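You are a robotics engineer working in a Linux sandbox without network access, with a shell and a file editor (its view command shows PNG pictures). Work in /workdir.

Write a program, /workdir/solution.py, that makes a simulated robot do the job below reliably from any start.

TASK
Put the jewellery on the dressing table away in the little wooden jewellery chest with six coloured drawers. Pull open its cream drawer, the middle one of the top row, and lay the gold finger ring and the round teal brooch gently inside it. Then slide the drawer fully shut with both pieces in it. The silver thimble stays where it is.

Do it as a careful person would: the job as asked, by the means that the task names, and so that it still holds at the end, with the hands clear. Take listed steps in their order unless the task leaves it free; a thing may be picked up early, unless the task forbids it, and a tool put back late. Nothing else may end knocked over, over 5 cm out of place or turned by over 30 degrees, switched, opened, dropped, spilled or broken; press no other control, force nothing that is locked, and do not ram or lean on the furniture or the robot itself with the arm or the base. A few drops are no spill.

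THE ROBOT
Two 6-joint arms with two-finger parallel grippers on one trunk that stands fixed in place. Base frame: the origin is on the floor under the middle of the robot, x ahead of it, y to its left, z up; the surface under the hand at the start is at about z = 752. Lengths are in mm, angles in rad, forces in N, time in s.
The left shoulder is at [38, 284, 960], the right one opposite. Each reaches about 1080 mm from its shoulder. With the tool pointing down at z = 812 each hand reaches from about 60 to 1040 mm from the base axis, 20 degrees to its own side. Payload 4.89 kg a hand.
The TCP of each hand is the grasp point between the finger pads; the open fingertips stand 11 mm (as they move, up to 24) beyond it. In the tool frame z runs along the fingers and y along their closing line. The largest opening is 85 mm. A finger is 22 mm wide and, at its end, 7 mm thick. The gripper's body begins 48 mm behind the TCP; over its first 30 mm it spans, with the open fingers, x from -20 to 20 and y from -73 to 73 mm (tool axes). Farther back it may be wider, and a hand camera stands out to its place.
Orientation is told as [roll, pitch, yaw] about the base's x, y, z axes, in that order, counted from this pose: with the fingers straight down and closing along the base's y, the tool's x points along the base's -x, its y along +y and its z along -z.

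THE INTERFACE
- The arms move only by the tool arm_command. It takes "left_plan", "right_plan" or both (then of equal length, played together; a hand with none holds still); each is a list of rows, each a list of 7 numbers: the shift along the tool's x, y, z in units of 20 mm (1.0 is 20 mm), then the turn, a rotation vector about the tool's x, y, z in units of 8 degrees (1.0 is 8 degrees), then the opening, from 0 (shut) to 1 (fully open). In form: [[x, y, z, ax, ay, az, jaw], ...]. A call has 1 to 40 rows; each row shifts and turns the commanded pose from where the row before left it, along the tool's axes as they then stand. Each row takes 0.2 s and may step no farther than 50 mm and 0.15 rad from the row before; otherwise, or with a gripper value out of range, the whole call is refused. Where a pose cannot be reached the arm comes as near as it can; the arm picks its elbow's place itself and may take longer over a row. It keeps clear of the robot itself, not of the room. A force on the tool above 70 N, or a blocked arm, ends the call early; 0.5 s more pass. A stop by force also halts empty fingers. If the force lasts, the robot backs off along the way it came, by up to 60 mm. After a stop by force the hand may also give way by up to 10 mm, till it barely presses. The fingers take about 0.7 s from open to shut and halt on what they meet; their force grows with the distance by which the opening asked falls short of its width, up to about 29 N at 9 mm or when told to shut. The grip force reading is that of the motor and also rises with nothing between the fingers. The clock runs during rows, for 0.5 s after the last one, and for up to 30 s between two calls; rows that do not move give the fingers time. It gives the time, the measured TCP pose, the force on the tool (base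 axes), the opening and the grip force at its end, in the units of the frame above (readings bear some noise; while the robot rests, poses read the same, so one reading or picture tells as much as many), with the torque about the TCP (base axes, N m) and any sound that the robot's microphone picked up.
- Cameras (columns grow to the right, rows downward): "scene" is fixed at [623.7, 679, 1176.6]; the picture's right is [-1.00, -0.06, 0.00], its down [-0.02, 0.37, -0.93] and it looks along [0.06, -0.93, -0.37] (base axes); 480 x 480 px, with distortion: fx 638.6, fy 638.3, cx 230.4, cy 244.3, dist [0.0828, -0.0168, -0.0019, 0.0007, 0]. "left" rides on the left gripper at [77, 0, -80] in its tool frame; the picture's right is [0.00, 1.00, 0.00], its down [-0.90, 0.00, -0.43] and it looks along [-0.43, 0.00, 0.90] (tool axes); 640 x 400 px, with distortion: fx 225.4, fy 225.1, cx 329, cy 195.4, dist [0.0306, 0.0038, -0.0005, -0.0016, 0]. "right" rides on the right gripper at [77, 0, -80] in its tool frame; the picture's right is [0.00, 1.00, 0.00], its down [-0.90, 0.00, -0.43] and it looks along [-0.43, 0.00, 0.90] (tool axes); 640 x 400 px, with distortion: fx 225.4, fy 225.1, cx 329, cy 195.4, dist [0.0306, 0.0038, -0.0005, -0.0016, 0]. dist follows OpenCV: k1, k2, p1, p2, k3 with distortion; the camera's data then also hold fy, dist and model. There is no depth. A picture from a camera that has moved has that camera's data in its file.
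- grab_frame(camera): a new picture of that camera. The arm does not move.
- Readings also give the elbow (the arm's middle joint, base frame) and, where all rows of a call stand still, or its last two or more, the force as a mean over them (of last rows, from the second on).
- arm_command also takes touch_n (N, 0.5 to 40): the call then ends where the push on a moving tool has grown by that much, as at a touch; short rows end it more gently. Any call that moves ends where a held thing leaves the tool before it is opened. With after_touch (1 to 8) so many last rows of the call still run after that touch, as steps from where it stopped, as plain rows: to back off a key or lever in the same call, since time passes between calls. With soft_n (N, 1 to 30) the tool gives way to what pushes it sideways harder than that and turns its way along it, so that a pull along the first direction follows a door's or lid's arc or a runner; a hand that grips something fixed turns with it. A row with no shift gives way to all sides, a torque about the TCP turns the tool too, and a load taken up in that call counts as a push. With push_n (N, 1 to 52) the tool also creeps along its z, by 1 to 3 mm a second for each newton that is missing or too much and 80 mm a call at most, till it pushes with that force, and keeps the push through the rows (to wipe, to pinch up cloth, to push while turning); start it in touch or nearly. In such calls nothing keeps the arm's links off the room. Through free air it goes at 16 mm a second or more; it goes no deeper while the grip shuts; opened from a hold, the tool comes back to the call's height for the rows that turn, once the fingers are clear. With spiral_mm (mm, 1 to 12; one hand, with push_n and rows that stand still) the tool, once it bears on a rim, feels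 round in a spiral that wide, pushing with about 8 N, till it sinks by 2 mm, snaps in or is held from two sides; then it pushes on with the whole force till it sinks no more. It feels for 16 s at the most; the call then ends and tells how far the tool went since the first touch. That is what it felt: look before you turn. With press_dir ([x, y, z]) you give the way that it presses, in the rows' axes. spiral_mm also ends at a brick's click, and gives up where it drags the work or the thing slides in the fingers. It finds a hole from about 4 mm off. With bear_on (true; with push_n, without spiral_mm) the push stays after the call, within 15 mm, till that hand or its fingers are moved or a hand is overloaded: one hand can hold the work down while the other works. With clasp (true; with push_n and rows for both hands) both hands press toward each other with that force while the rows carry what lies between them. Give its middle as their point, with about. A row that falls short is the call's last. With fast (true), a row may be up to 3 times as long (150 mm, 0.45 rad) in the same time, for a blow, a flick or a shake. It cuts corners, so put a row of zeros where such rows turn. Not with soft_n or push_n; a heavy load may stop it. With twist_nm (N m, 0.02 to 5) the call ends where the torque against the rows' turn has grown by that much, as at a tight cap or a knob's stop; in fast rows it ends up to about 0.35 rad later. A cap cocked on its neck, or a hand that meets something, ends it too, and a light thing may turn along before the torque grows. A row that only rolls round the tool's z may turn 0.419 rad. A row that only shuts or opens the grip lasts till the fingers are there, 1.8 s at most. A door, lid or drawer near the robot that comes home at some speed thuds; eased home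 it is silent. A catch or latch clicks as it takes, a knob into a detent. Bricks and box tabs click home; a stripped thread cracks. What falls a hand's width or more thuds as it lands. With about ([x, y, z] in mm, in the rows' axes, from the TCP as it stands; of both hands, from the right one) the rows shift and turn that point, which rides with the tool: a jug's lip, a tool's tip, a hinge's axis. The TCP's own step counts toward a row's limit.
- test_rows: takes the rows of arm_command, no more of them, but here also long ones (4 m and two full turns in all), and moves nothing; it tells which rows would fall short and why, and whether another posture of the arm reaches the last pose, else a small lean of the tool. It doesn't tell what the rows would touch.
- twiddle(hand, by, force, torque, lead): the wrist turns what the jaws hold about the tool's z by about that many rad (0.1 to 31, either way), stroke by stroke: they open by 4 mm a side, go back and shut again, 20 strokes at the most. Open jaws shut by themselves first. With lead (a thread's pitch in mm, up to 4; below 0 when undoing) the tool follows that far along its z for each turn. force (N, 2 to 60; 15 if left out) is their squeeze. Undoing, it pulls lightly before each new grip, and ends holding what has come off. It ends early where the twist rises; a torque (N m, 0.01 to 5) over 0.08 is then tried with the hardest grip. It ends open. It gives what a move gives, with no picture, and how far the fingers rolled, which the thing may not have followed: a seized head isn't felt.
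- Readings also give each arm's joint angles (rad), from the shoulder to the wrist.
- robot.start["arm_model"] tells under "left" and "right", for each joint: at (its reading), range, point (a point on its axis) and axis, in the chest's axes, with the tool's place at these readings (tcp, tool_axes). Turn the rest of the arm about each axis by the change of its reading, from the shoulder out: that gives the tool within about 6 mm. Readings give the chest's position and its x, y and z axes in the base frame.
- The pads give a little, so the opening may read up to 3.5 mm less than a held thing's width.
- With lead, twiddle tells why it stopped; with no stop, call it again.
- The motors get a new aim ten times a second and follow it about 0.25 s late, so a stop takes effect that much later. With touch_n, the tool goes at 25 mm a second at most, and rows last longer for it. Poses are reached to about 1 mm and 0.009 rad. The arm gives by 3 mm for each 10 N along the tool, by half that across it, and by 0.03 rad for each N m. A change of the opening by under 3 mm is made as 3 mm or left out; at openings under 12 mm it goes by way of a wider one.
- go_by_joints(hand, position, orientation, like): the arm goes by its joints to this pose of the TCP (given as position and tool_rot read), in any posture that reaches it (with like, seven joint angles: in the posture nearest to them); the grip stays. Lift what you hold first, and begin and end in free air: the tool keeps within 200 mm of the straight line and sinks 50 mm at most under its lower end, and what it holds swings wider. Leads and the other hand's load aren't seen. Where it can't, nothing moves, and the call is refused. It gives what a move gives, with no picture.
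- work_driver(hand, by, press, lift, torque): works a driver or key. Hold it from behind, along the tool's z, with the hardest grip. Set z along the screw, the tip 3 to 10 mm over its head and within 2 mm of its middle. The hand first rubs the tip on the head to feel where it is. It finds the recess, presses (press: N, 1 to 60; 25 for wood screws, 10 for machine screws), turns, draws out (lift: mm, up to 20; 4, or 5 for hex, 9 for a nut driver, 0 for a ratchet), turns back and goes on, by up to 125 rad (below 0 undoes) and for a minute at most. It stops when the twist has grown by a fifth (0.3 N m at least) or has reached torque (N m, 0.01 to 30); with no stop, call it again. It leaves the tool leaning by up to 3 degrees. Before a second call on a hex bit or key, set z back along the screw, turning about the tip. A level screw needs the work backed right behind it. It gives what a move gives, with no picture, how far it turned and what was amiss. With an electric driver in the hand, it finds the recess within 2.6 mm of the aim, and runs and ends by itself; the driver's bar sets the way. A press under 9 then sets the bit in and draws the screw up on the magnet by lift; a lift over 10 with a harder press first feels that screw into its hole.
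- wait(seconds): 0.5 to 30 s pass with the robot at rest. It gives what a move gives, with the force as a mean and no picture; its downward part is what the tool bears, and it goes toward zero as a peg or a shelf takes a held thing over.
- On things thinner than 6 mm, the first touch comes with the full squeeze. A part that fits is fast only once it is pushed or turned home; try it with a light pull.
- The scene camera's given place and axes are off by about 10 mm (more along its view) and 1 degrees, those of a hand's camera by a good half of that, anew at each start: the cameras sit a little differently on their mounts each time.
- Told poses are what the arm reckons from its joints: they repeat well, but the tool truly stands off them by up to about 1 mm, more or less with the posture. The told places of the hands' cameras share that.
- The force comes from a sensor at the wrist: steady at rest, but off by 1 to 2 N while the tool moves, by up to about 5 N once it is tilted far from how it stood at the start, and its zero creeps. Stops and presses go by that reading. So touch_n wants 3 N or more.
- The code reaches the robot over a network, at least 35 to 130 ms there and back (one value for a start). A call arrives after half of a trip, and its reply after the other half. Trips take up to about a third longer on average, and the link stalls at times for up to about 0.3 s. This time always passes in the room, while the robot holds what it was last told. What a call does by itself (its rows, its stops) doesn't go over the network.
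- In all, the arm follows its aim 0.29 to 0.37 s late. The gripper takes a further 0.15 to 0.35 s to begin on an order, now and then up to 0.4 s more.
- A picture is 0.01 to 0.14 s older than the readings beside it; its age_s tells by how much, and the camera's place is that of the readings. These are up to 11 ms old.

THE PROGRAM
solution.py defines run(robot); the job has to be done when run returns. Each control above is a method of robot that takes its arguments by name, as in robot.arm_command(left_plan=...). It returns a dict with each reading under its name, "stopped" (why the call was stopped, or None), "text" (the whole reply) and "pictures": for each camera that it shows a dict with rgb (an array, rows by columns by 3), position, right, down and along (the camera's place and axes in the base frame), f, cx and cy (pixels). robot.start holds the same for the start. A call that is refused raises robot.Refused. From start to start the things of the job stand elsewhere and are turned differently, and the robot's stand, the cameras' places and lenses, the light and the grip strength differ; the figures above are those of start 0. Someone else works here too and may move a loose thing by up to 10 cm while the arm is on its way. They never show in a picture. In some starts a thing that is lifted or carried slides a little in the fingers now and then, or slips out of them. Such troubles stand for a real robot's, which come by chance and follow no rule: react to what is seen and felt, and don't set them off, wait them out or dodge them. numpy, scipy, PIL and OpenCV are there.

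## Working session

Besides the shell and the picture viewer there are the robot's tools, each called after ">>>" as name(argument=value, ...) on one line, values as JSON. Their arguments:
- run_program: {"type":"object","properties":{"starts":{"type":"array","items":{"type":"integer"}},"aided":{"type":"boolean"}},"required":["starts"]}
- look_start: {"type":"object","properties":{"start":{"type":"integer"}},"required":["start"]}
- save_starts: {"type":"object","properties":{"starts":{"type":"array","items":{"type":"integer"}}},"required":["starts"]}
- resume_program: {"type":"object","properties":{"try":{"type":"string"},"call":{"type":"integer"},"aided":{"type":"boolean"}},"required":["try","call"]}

Start 0 reads:
clock: 0.0
left_position: [520.4, 210.0, 1067.8]
left_tool_rot: [-0.002, -0.002, 0.002]
left_ft_force: [0.0, 0.0, 0.0]
left_ft_torque: [0.0, 0.0, 0.0]
left_grip_width: 85.1
left_gripper_force: 0.0
left_joint angles: [0.161, 0.007, 0.0, 1.758, 1.765, 1.569, 0.161]
left_elbow: [60.9, 413.0, 1385.0]
right_position: [528.5, -187.0, 993.0]
right_tool_rot: [0.0, 0.0, 0.0]
right_ft_force: [0.0, 0.0, 0.0]
right_ft_torque: [0.0, 0.0, 0.0]
right_grip_width: 85.1
right_gripper_force: 0.1
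right_joint angles: [0.202, 0.101, 0.0, 1.857, 1.957, 1.571, 0.202]
right_elbow: [101.0, -404.9, 1383.1]
chest position: [0.0, 0.1, 960.0]
chest axes: [[1.0, 0.0, 0.0], [0.0, 1.0, 0.0], [0.0, 0.0, 1.0]]
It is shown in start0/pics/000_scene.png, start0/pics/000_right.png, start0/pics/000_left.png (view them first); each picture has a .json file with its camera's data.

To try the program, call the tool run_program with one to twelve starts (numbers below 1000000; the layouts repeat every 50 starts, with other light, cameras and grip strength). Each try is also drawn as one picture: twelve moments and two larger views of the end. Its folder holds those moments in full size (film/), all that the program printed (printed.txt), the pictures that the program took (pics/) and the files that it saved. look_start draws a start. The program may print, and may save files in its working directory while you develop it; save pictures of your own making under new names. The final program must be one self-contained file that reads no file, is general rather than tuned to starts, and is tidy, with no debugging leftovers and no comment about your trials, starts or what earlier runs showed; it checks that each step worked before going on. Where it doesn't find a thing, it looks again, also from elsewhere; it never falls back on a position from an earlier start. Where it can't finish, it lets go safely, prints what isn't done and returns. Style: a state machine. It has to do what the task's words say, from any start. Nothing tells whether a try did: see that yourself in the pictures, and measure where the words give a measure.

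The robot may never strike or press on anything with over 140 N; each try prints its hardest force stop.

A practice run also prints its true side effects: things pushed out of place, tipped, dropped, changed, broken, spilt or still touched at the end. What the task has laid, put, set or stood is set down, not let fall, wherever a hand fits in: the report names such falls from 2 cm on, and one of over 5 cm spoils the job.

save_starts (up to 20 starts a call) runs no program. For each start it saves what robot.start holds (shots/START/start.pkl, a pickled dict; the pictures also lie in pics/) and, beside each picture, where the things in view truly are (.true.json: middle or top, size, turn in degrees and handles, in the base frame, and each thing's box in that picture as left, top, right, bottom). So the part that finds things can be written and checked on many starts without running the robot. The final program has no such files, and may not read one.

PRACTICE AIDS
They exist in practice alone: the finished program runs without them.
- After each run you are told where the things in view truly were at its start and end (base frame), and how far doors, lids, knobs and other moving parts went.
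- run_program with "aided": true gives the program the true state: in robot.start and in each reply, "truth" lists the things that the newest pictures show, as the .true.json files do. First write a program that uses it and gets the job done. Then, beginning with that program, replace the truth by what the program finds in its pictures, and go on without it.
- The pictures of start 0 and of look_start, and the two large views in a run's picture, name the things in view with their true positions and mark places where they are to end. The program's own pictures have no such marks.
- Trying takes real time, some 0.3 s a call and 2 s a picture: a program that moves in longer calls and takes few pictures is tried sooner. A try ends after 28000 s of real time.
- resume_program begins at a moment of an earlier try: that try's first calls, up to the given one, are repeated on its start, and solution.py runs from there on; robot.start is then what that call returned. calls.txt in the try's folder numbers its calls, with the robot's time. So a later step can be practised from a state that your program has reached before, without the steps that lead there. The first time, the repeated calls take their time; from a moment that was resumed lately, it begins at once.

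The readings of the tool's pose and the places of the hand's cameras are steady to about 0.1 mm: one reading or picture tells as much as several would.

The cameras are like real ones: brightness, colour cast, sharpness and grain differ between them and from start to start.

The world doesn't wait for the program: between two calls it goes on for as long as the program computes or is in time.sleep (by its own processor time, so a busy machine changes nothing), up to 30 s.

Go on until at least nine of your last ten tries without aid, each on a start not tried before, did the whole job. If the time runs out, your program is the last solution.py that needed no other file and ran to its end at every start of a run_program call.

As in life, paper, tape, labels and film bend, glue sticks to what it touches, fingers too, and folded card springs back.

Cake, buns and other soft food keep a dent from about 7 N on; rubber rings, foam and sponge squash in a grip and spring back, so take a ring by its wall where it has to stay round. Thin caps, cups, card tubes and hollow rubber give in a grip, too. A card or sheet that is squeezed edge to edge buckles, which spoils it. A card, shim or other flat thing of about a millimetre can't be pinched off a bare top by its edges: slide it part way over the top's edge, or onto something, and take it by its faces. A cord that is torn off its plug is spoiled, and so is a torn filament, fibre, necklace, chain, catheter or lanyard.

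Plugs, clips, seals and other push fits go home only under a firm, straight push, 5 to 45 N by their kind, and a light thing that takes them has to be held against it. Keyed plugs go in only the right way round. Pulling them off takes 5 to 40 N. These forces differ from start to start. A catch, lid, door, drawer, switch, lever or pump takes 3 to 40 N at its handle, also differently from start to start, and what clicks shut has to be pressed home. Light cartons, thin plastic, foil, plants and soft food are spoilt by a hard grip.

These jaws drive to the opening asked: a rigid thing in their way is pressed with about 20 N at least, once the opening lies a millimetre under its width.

```bash
cd /workdir; ls -laR . | head -50; cat start0/pics/*.json; nproc; python3 -V; python3 -c "import cv2, scipy, numpy; print(cv2.__version__, scipy.__version__, numpy.__version__)"
```

```text
.:
total 16
drwxr-xr-x  4 agent agent 4096 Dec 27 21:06 .
drwxr-xr-x 22 root  root  4096 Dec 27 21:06 ..
drwxr-xr-x  2 agent agent 4096 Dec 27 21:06 pics
drwxr-xr-x  3 agent agent 4096 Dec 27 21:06 start0

./pics:
total 8
drwxr-xr-x 2 agent agent 4096 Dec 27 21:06 .
drwxr-xr-x 4 agent agent 4096 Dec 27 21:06 ..

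./start0:
total 12
drwxr-xr-x 3 agent agent 4096 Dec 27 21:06 .
drwxr-xr-x 4 agent agent 4096 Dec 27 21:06 ..
drwxr-xr-x 2 agent agent 4096 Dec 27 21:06 pics

./start0/pics:
total 1100
drwxr-xr-x 2 agent agent   4096 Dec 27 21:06 .
drwxr-xr-x 3 agent agent   4096 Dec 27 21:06 ..
-rw-r--r-- 1 agent agent    272 Jan  1  1970 000_left.json
-rw-r--r-- 1 agent agent 348649 Jan  1  1970 000_left.png
-rw-r--r-- 1 agent agent    271 Jan  1  1970 000_right.json
-rw-r--r-- 1 agent agent 416070 Jan  1  1970 000_right.png
-rw-r--r-- 1 agent agent    275 Jan  1  1970 000_scene.json
-rw-r--r-- 1 agent agent 334665 Jan  1  1970 000_scene.png
{"position": [443.3, 209.4, 1147.6], "right": [-0.0014, 1.0, -0.0012], "down": [0.902, 0.0018, 0.4318], "along": [0.4318, -0.0005, -0.902], "f": 225.4, "cx": 329.0, "cy": 195.4, "fy": 225.1, "dist": [0.0306, 0.0038, -0.0005, -0.0016, 0], "model": "radial", "age_s": 0.062}{"position": [450.9, -186.9, 1073.1], "right": [0.0002, 1.0, 0.0003], "down": [0.903, -0.0002, 0.4298], "along": [0.4298, 0.0001, -0.903], "f": 225.4, "cx": 329.0, "cy": 195.4, "fy": 225.1, "dist": [0.0306, 0.0038, -0.0005, -0.0016, 0], "model": "radial", "age_s": 0.085}{"position": [623.7, 679.0, 1176.6], "right": [-0.9981, -0.0616, 0.0], "down": [-0.023, 0.3722, -0.9279], "along": [0.0572, -0.9261, -0.3729], "f": 638.6, "cx": 230.4, "cy": 244.3, "fy": 638.3, "dist": [0.0828, -0.0168, -0.0019, 0.0007, 0], "model": "radial", "age_s": 0.061}2
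Python 3.13.15
4.12.0 1.16.1 2.3.5
```

View /workdir/start0/pics/000_scene.png

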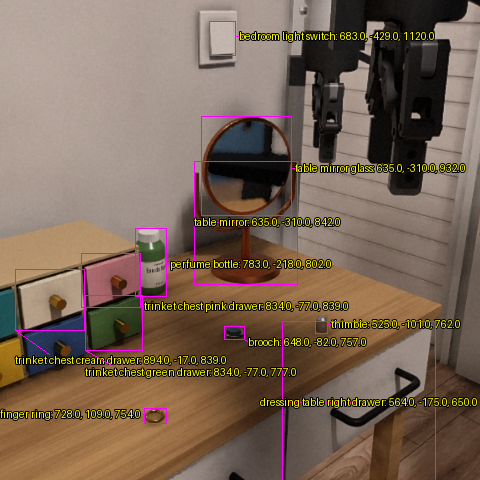

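View /workdir/start0/pics/000_right.png

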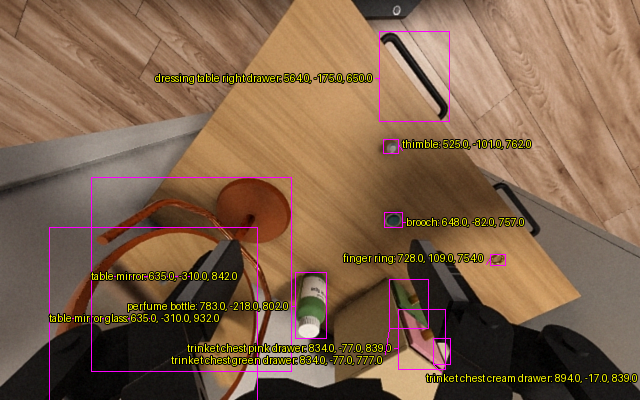

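View /workdir/start0/pics/000_left.png

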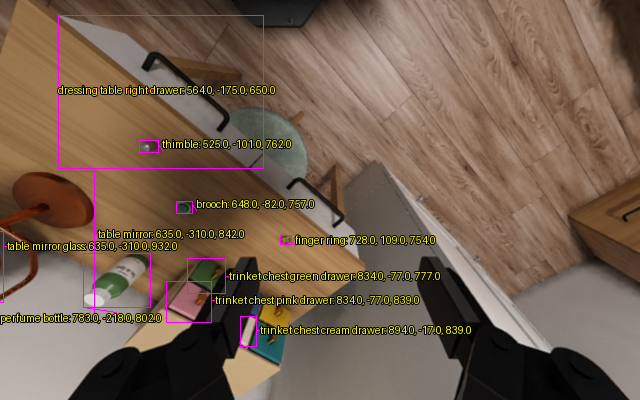

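>>> save_starts(starts=[0,1,2,3,4,5,6,7,8,9,10,11,12,13,14,15,16,17,18,19])

```text
shots/0: start.pkl, pics/000_scene.true.json, pics/000_right.true.json, pics/000_left.true.json
shots/1: start.pkl, pics/000_scene.true.json, pics/000_right.true.json, pics/000_left.true.json
shots/2: start.pkl, pics/000_scene.true.json, pics/000_right.true.json, pics/000_left.true.json
shots/3: start.pkl, pics/000_scene.true.json, pics/000_right.true.json, pics/000_left.true.json
shots/4: start.pkl, pics/000_scene.true.json, pics/000_right.true.json, pics/000_left.true.json
shots/5: start.pkl, pics/000_scene.true.json, pics/000_right.true.json, pics/000_left.true.json
shots/6: start.pkl, pics/000_scene.true.json, pics/000_right.true.json, pics/000_left.true.json
shots/7: start.pkl, pics/000_scene.true.json, pics/000_right.true.json, pics/000_left.true.json
shots/8: start.pkl, pics/000_scene.true.json, pics/000_right.true.json, pics/000_left.true.json
shots/9: start.pkl, pics/000_scene.true.json, pics/000_right.true.json, pics/000_left.true.json
shots/10: start.pkl, pics/000_scene.true.json, pics/000_right.true.json, pics/000_left.true.json
shots/11: start.pkl, pics/000_scene.true.json, pics/000_right.true.json, pics/000_left.true.json
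shots/12: start.pkl, pics/000_scene.true.json, pics/000_right.true.json, pics/000_left.true.json
shots/13: start.pkl, pics/000_scene.true.json, pics/000_right.true.json, pics/000_left.true.json
shots/14: start.pkl, pics/000_scene.true.json, pics/000_right.true.json, pics/000_left.true.json
shots/15: start.pkl, pics/000_scene.true.json, pics/000_right.true.json, pics/000_left.true.json
shots/16: start.pkl, pics/000_scene.true.json, pics/000_right.true.json, pics/000_left.true.json
shots/17: start.pkl, pics/000_scene.true.json, pics/000_right.true.json, pics/000_left.true.json
shots/18: start.pkl, pics/000_scene.true.json, pics/000_right.true.json, pics/000_left.true.json
shots/19: start.pkl, pics/000_scene.true.json, pics/000_right.true.json, pics/000_left.true.json
```

```bash
cd /workdir; ls -R shots/0; cat shots/0/pics/*.true.json; python3 -c "
import pickle
d=pickle.load(open('shots/0/start.pkl','rb'))
for k,v in d.items():
    if k=='pictures':
        for c,p in v.items(): print(c,{a:(b.shape if hasattr(b,'shape') and a=='rgb' else b) for a,b in p.items()})
    else: print(k,repr(v))
"
```

```text
shots/0:
pics
start.pkl

shots/0/pics:
000_left.json
000_left.png
000_left.true.json
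000_right.json
000_right.png
000_right.true.json
000_scene.json
000_scene.png
000_scene.true.json
{"time_s": 0.0, "things": [{"name": "trinket chest cream drawer", "centre": [894.0, -17.0, 839.0], "handles": [[851.0, 25.0, 848.0]], "moves": "slides", "axis": [-0.71, 0.71, 0.0], "now": 0.0, "shut_open": [0.0, 100.0], "box": [240, 316, 256, 346]}, {"name": "finger ring", "centre": [728.0, 109.0, 754.0], "size": [23.0, 20.0, 4.0], "yaw": -113.0, "tilt": 0, "foot_top_z": [752.0, 756.0], "box": [280, 235, 291, 244]}, {"name": "brooch", "centre": [648.0, -82.0, 757.0], "size": [28.0, 28.0, 10.0], "yaw": 96.0, "tilt": 0, "foot_top_z": [752.0, 762.0], "box": [176, 201, 192, 213]}, {"name": "table mirror glass", "centre": [635.0, -310.0, 932.0], "handles": [[635.0, -310.0, 1007.0]], "moves": "turns", "axis": [0.87, 0.5, 0.0], "pivot": [635.0, -310.0, 932.0], "now": 0.0, "shut_open": [0.0, 60.0], "box": [-25, 231, 3, 302]}, {"name": "thimble", "centre": [525.0, -101.0, 762.0], "size": [18.0, 18.0, 21.0], "yaw": -135.0, "tilt": 0, "foot_top_z": [752.0, 773.0], "box": [139, 140, 158, 152]}, {"name": "table mirror", "centre": [635.0, -310.0, 842.0], "size": [189.0, 120.0, 180.0], "yaw": -150.0, "tilt": 0, "foot_top_z": [752.0, 932.0], "box": [-26, 171, 94, 317]}, {"name": "bedroom light switch", "centre": [683.0, -429.0, 1120.0], "handles": [[681.0, -426.0, 1121.0]], "moves": "turns", "axis": [0.71, 0.71, 0.0], "pivot": [684.0, -430.0, 1120.0], "now": 10.0, "shut_open": [0.0, 10.0]}, {"name": "perfume bottle", "centre": [783.0, -218.0, 802.0], "size": [48.0, 48.0, 100.0], "yaw": -135.0, "tilt": 0, "foot_top_z": [752.0, 852.0], "box": [83, 253, 150, 307]}, {"name": "dressing table right drawer", "centre": [564.0, -175.0, 650.0], "handles": [[435.0, -46.0, 675.0]], "moves": "slides", "axis":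 [-0.71, 0.71, 0.0], "now": 0.0, "shut_open": [0.0, 289.0], "box": [58, 15, 263, 168]}, {"name": "trinket chest pink drawer", "centre": [834.0, -77.0, 839.0], "handles": [[791.0, -34.0, 848.0]], "moves": "slides", "axis": [-0.71, 0.71, 0.0], "now": 0.0, "shut_open": [0.0, 100.0], "box": [166, 281, 211, 322]}, {"name": "trinket chest green drawer", "centre": [834.0, -77.0, 777.0], "handles": [[791.0, -34.0, 786.0]], "moves": "slides", "axis": [-0.71, 0.71, 0.0], "now": 0.0, "shut_open": [0.0, 100.0], "box": [187, 258, 225, 293]}]}{"time_s": 0.0, "things": [{"name": "trinket chest cream drawer", "centre": [894.0, -17.0, 839.0], "handles": [[851.0, 25.0, 848.0]], "moves": "slides", "axis": [-0.71, 0.71, 0.0], "now": 0.0, "shut_open": [0.0, 100.0], "box": [433, 338, 450, 364]}, {"name": "finger ring", "centre": [728.0, 109.0, 754.0], "size": [23.0, 20.0, 4.0], "yaw": -113.0, "tilt": 0, "foot_top_z": [752.0, 756.0], "box": [490, 254, 505, 265]}, {"name": "brooch", "centre": [648.0, -82.0, 757.0], "size": [28.0, 28.0, 10.0], "yaw": 96.0, "tilt": 0, "foot_top_z": [752.0, 762.0], "box": [384, 212, 402, 227]}, {"name": "table mirror glass", "centre": [635.0, -310.0, 932.0], "handles": [[635.0, -310.0, 1007.0]], "moves": "turns", "axis": [0.87, 0.5, 0.0], "pivot": [635.0, -310.0, 932.0], "now": 0.0, "shut_open": [0.0, 60.0], "box": [49, 227, 257, 412]}, {"name": "thimble", "centre": [525.0, -101.0, 762.0], "size": [18.0, 18.0, 21.0], "yaw": -135.0, "tilt": 0, "foot_top_z": [752.0, 773.0], "box": [383, 139, 398, 153]}, {"name": "table mirror", "centre": [635.0, -310.0, 842.0], "size": [189.0, 120.0, 180.0], "yaw": -150.0, "tilt": 0, "foot_top_z": [752.0, 932.0], "box": [91, 177, 291, 371]}, {"name": "bedroom light switch", "centre": [683.0, -429.0, 1120.0], "handles": [[681.0, -426.0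, 1121.0]], "moves": "turns", "axis": [0.71, 0.71, 0.0], "pivot": [684.0, -430.0, 1120.0], "now": 10.0, "shut_open": [0.0, 10.0]}, {"name": "perfume bottle", "centre": [783.0, -218.0, 802.0], "size": [48.0, 48.0, 100.0], "yaw": -135.0, "tilt": 0, "foot_top_z": [752.0, 852.0], "box": [295, 272, 326, 338]}, {"name": "dressing table right drawer", "centre": [564.0, -175.0, 650.0], "handles": [[435.0, -46.0, 675.0]], "moves": "slides", "axis": [-0.71, 0.71, 0.0], "now": 0.0, "shut_open": [0.0, 289.0], "box": [379, 31, 449, 121]}, {"name": "trinket chest pink drawer", "centre": [834.0, -77.0, 839.0], "handles": [[791.0, -34.0, 848.0]], "moves": "slides", "axis": [-0.71, 0.71, 0.0], "now": 0.0, "shut_open": [0.0, 100.0], "box": [398, 309, 445, 369]}, {"name": "trinket chest green drawer", "centre": [834.0, -77.0, 777.0], "handles": [[791.0, -34.0, 786.0]], "moves": "slides", "axis": [-0.71, 0.71, 0.0], "now": 0.0, "shut_open": [0.0, 100.0], "box": [389, 279, 428, 328]}]}{"time_s": 0.0, "things": [{"name": "trinket chest cream drawer", "centre": [894.0, -17.0, 839.0], "handles": [[851.0, 25.0, 848.0]], "moves": "slides", "axis": [-0.71, 0.71, 0.0], "now": 0.0, "shut_open": [0.0, 100.0], "box": [15, 269, 84, 330]}, {"name": "finger ring", "centre": [728.0, 109.0, 754.0], "size": [23.0, 20.0, 4.0], "yaw": -113.0, "tilt": 0, "foot_top_z": [752.0, 756.0], "box": [144, 408, 166, 423]}, {"name": "brooch", "centre": [648.0, -82.0, 757.0], "size": [28.0, 28.0, 10.0], "yaw": 96.0, "tilt": 0, "foot_top_z": [752.0, 762.0], "box": [224, 326, 244, 339]}, {"name": "table mirror glass", "centre": [635.0, -310.0, 932.0], "handles": [[635.0, -310.0, 1007.0]], "moves": "turns", "axis": [0.87, 0.5, 0.0], "pivot": [635.0, -310.0, 932.0], "now": 0.0, "shut_open": [0.0, 60.0], "box": [201, 116, 291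, 215]}, {"name": "thimble", "centre": [525.0, -101.0, 762.0], "size": [18.0, 18.0, 21.0], "yaw": -135.0, "tilt": 0, "foot_top_z": [752.0, 773.0], "box": [315, 315, 327, 333]}, {"name": "table mirror", "centre": [635.0, -310.0, 842.0], "size": [189.0, 120.0, 180.0], "yaw": -150.0, "tilt": 0, "foot_top_z": [752.0, 932.0], "box": [194, 161, 297, 284]}, {"name": "bedroom light switch", "centre": [683.0, -429.0, 1120.0], "handles": [[681.0, -426.0, 1121.0]], "moves": "turns", "axis": [0.71, 0.71, 0.0], "pivot": [684.0, -430.0, 1120.0], "now": 10.0, "shut_open": [0.0, 10.0], "box": [209, 21, 235, 55]}, {"name": "perfume bottle", "centre": [783.0, -218.0, 802.0], "size": [48.0, 48.0, 100.0], "yaw": -135.0, "tilt": 0, "foot_top_z": [752.0, 852.0], "box": [135, 228, 166, 296]}, {"name": "dressing table right drawer", "centre": [564.0, -175.0, 650.0], "handles": [[435.0, -46.0, 675.0]], "moves": "slides", "axis": [-0.71, 0.71, 0.0], "now": 0.0, "shut_open": [0.0, 289.0], "box": [282, 321, 435, 489]}, {"name": "trinket chest pink drawer", "centre": [834.0, -77.0, 839.0], "handles": [[791.0, -34.0, 848.0]], "moves": "slides", "axis": [-0.71, 0.71, 0.0], "now": 0.0, "shut_open": [0.0, 100.0], "box": [81, 253, 140, 307]}, {"name": "trinket chest green drawer", "centre": [834.0, -77.0, 777.0], "handles": [[791.0, -34.0, 786.0]], "moves": "slides", "axis": [-0.71, 0.71, 0.0], "now": 0.0, "shut_open": [0.0, 100.0], "box": [85, 295, 142, 350]}]}stopped None
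text 'clock: 0.0\nleft_position: [520.4, 210.0, 1067.8]\nleft_tool_rot: [-0.002, -0.002, 0.002]\nleft_ft_force: [0.0, 0.0, 0.0]\nleft_ft_torque: [0.0, 0.0, 0.0]\nleft_grip_width: 85.1\nleft_gripper_force: 0.0\nleft_joint angles: [0.161, 0.007, 0.0, 1.758, 1.765, 1.569, 0.161]\nleft_elbow: [60.9, 413.0, 1385.0]\nright_position: [528.5, -187.0, 993.0]\nright_tool_rot: [0.0, 0.0, 0.0]\nright_ft_force: [0.0, 0.0, 0.0]\nright_ft_torque: [0.0, 0.0, 0.0]\nright_grip_width: 85.1\nright_gripper_force: 0.1\nright_joint angles: [0.202, 0.101, 0.0, 1.857, 1.957, 1.571, 0.202]\nright_elbow: [101.0, -404.9, 1383.1]\nchest position: [0.0, 0.1, 960.0]\nchest axes: [[1.0, 0.0, 0.0], [0.0, 1.0, 0.0], [0.0, 0.0, 1.0]]'
clock 0.0
left_position [520.4, 210.0, 1067.8]
left_tool_rot [-0.002, -0.002, 0.002]
left_ft_force [0.0, 0.0, 0.0]
left_ft_torque [0.0, 0.0, 0.0]
left_grip_width 85.1
left_gripper_force 0.0
left_joint angles [0.161, 0.007, 0.0, 1.758, 1.765, 1.569, 0.161]
left_elbow [60.9, 413.0, 1385.0]
right_position [528.5, -187.0, 993.0]
right_tool_rot [0.0, 0.0, 0.0]
right_ft_force [0.0, 0.0, 0.0]
right_ft_torque [0.0, 0.0, 0.0]
right_grip_width 85.1
right_gripper_force 0.1
right_joint angles [0.202, 0.101, 0.0, 1.857, 1.957, 1.571, 0.202]
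right_elbow [101.0, -404.9, 1383.1]
chest position [0.0, 0.1, 960.0]
chest axes [[1.0, 0.0, 0.0], [0.0, 1.0, 0.0], [0.0, 0.0, 1.0]]
scene {'position': array([ 623.7,  679. , 1176.6]), 'right': array([-0.9981, -0.0616,  0.    ]), 'down': array([-0.023 ,  0.3722, -0.9279]), 'along': array([ 0.0572, -0.9261, -0.3729]), 'f': 638.6, 'cx': 230.4, 'cy': 244.3, 'fy': 638.3, 'dist': array([ 0.0828, -0.0168, -0.0019,  0.0007,  0.    ]), 'model': 'radial', 'age_s': 0.061, 'rgb': (480, 480, 3)}
right {'position': array([ 450.9, -186.9, 1073.1]), 'right': array([2.e-04, 1.e+00, 3.e-04]), 'down': array([ 9.030e-01, -2.000e-04,  4.298e-01]), 'along': array([ 4.298e-01,  1.000e-04, -9.030e-01]), 'f': 225.4, 'cx': 329.0, 'cy': 195.4, 'fy': 225.1, 'dist': array([ 0.0306,  0.0038, -0.0005, -0.0016,  0.    ]), 'model': 'radial', 'age_s': 0.085, 'rgb': (400, 640, 3)}
left {'position': array([ 443.3,  209.4, 1147.6]), 'right': array([-0.0014,  1.    , -0.0012]), 'down': array([0.902 , 0.0018, 0.4318]), 'along': array([ 4.318e-01, -5.000e-04, -9.020e-01]), 'f': 225.4, 'cx': 329.0, 'cy': 195.4, 'fy': 225.1, 'dist': array([ 0.0306,  0.0038, -0.0005, -0.0016,  0.    ]), 'model': 'radial', 'age_s': 0.062, 'rgb': (400, 640, 3)}
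arm_model {'left': {'at': [0.15987, 0.00611, 0.0, 1.75755, 1.76523, 1.56975, 0.16127], 'range': [[-2.96706, 2.96706], [-1.65806, 1.95477], [0.0, 0.0], [0.03491, 2.86234], [-1.15192, 4.76475], [-2.96706, 2.96706], [-3.05433, 3.05433]], 'point': [[60.0, 420.0, 0.0], [38.0, 283.8, 0.0], [38.0, 283.8, 0.0], [61.5, 412.7, 425.0], [441.3, 351.4, 349.8], [421.1, 226.1, 349.8], [519.9, 210.0, 250.0]], 'axis': [[0.0, 0.0, -1.0], [0.1591, 0.9873, 0.0], [0.0, 0.0, 0.0], [0.1591, 0.9873, 0.0], [-0.1591, -0.9873, 0.0], [0.9873, -0.1591, 0.0015], [-0.0013, 0.0012, 1.0]], 'slides': [False, False, False, False, False, False, False], 'tcp': [520.1, 209.9, 107.9], 'tool_axes': [[-1.0, -0.0014, -0.0013], [-0.0014, 1.0, -0.0012], [0.0013, -0.0012, -1.0]]}, 'right': {'at': [0.20281, 0.10105, 0.0, 1.85651, 1.95721, 1.5708, 0.20298], 'range': [[-2.96706, 2.96706], [-1.65806, 1.95477], [0.0, 0.0], [0.03491, 2.86234], [-1.15192, 4.76475], [-2.96706, 2.96706], [-3.05433, 3.05433]], 'point': [[60.0, -420.0, 0.0], [32.2, -284.8, 0.0], [32.2, -284.8, 0.0], [100.6, -404.5, 422.8], [456.2, -331.4, 275.0], [430.6, -207.0, 275.0], [528.5, -186.9, 175.0]], 'axis': [[0.0, 0.0, 1.0], [-0.2014, 0.9795, 0.0], [0.0, 0.0, 0.0], [-0.2014, 0.9795, 0.0], [0.2014, -0.9795, 0.0], [-0.9795, -0.2014, 0.0002], [-0.0002, -0.0001, -1.0]], 'slides': [False, False, False, False, False, False, False], 'tcp': [528.5, -186.9, 33.0], 'tool_axes': [[-1.0, 0.0002, 0.0002], [0.0002, 1.0, -0.0001], [-0.0002, -0.0001, -1.0]]}}
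```

>>> save_starts(starts=[20,21,22,23,24,25,26,27,28,29])

```text
shots/20: start.pkl, pics/000_scene.true.json, pics/000_right.true.json, pics/000_left.true.json
shots/21: start.pkl, pics/000_scene.true.json, pics/000_right.true.json, pics/000_left.true.json
shots/22: start.pkl, pics/000_scene.true.json, pics/000_right.true.json, pics/000_left.true.json
shots/23: start.pkl, pics/000_scene.true.json, pics/000_right.true.json, pics/000_left.true.json
shots/24: start.pkl, pics/000_scene.true.json, pics/000_right.true.json, pics/000_left.true.json
shots/25: start.pkl, pics/000_scene.true.json, pics/000_right.true.json, pics/000_left.true.json
shots/26: start.pkl, pics/000_scene.true.json, pics/000_right.true.json, pics/000_left.true.json
shots/27: start.pkl, pics/000_scene.true.json, pics/000_right.true.json, pics/000_left.true.json
shots/28: start.pkl, pics/000_scene.true.json, pics/000_right.true.json, pics/000_left.true.json
shots/29: start.pkl, pics/000_scene.true.json, pics/000_right.true.json, pics/000_left.true.json
```

```bash
cd /workdir; cat > summ.py <<'E'
import pickle, json, glob, numpy as np, sys
from PIL import Image
def truth(s):
    T={}
    for c in ('scene','left','right'):
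        for t in json.load(open(f'shots/{s}/pics/000_{c}.true.json'))['things']:
            T.setdefault(t['name'],dict(t,seen=[]))
            if 'box' in t: T[t['name']]['seen'].append(c[0])
    return T
if __name__=='__main__':
  for s in range(30):
    d=pickle.load(open(f'shots/{s}/start.pkl','rb')); T=truth(s)
    print('==',s,'L',d['left_position'],d['left_tool_rot'],'R',d['right_position'],d['right_tool_rot'],'chest',d['chest position'],'scene',d['pictures']['scene']['position'])
    for n,t in T.items():
        if 'chest' in n and 'cream' not in n: continue
        if 'switch' in n or 'dressing table' in n or 'glass' in n: continue
        print('   ',n,t['centre'],t.get('size',''),t.get('yaw',''),t.get('handles',''),t.get('axis',''),t.get('shut_open',''),t.get('foot_top_z',''),''.join(t['seen']))
E
python3 summ.py
```

```text
== 0 L [520.4, 210.0, 1067.8] [-0.002, -0.002, 0.002] R [528.5, -187.0, 993.0] [0.0, 0.0, 0.0] chest [0.0, 0.1, 960.0] scene [ 623.7  679.  1176.6]
    trinket chest cream drawer [894.0, -17.0, 839.0]   [[851.0, 25.0, 848.0]] [-0.71, 0.71, 0.0] [0.0, 100.0]  slr
    finger ring [728.0, 109.0, 754.0] [23.0, 20.0, 4.0] -113.0    [752.0, 756.0] slr
    brooch [648.0, -82.0, 757.0] [28.0, 28.0, 10.0] 96.0    [752.0, 762.0] slr
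    thimble [525.0, -101.0, 762.0] [18.0, 18.0, 21.0] -135.0    [752.0, 773.0] slr
    table mirror [635.0, -310.0, 842.0] [189.0, 120.0, 180.0] -150.0    [752.0, 932.0] slr
    perfume bottle [783.0, -218.0, 802.0] [48.0, 48.0, 100.0] -135.0    [752.0, 852.0] slr
== 1 L [610.0, 278.9, 994.1] [-0.002, 0.0, 0.002] R [593.3, -239.4, 1055.8] [0.0, 0.0, 0.0] chest [0.1, -0.0, 960.1] scene [ 172.1  542.9 1069.5]
    trinket chest cream drawer [853.0, -24.0, 839.0]   [[810.0, 19.0, 848.0]] [-0.71, 0.71, 0.0] [0.0, 100.0]  sl
    finger ring [702.0, 37.0, 754.0] [23.0, 20.0, 4.0] 71.0    [752.0, 756.0] slrTraceback (most recent call last):
  File "/workdir/summ.py", line 17, in <module>
    print('   ',n,t['centre'],t.get('size',''),t.get('yaw',''),t.get('handles',''),t.get('axis',''),t.get('shut_open',''),t.get('foot_top_z',''),''.join(t['seen']))
                  ~^^^^^^^^^^
KeyError: 'centre'
```

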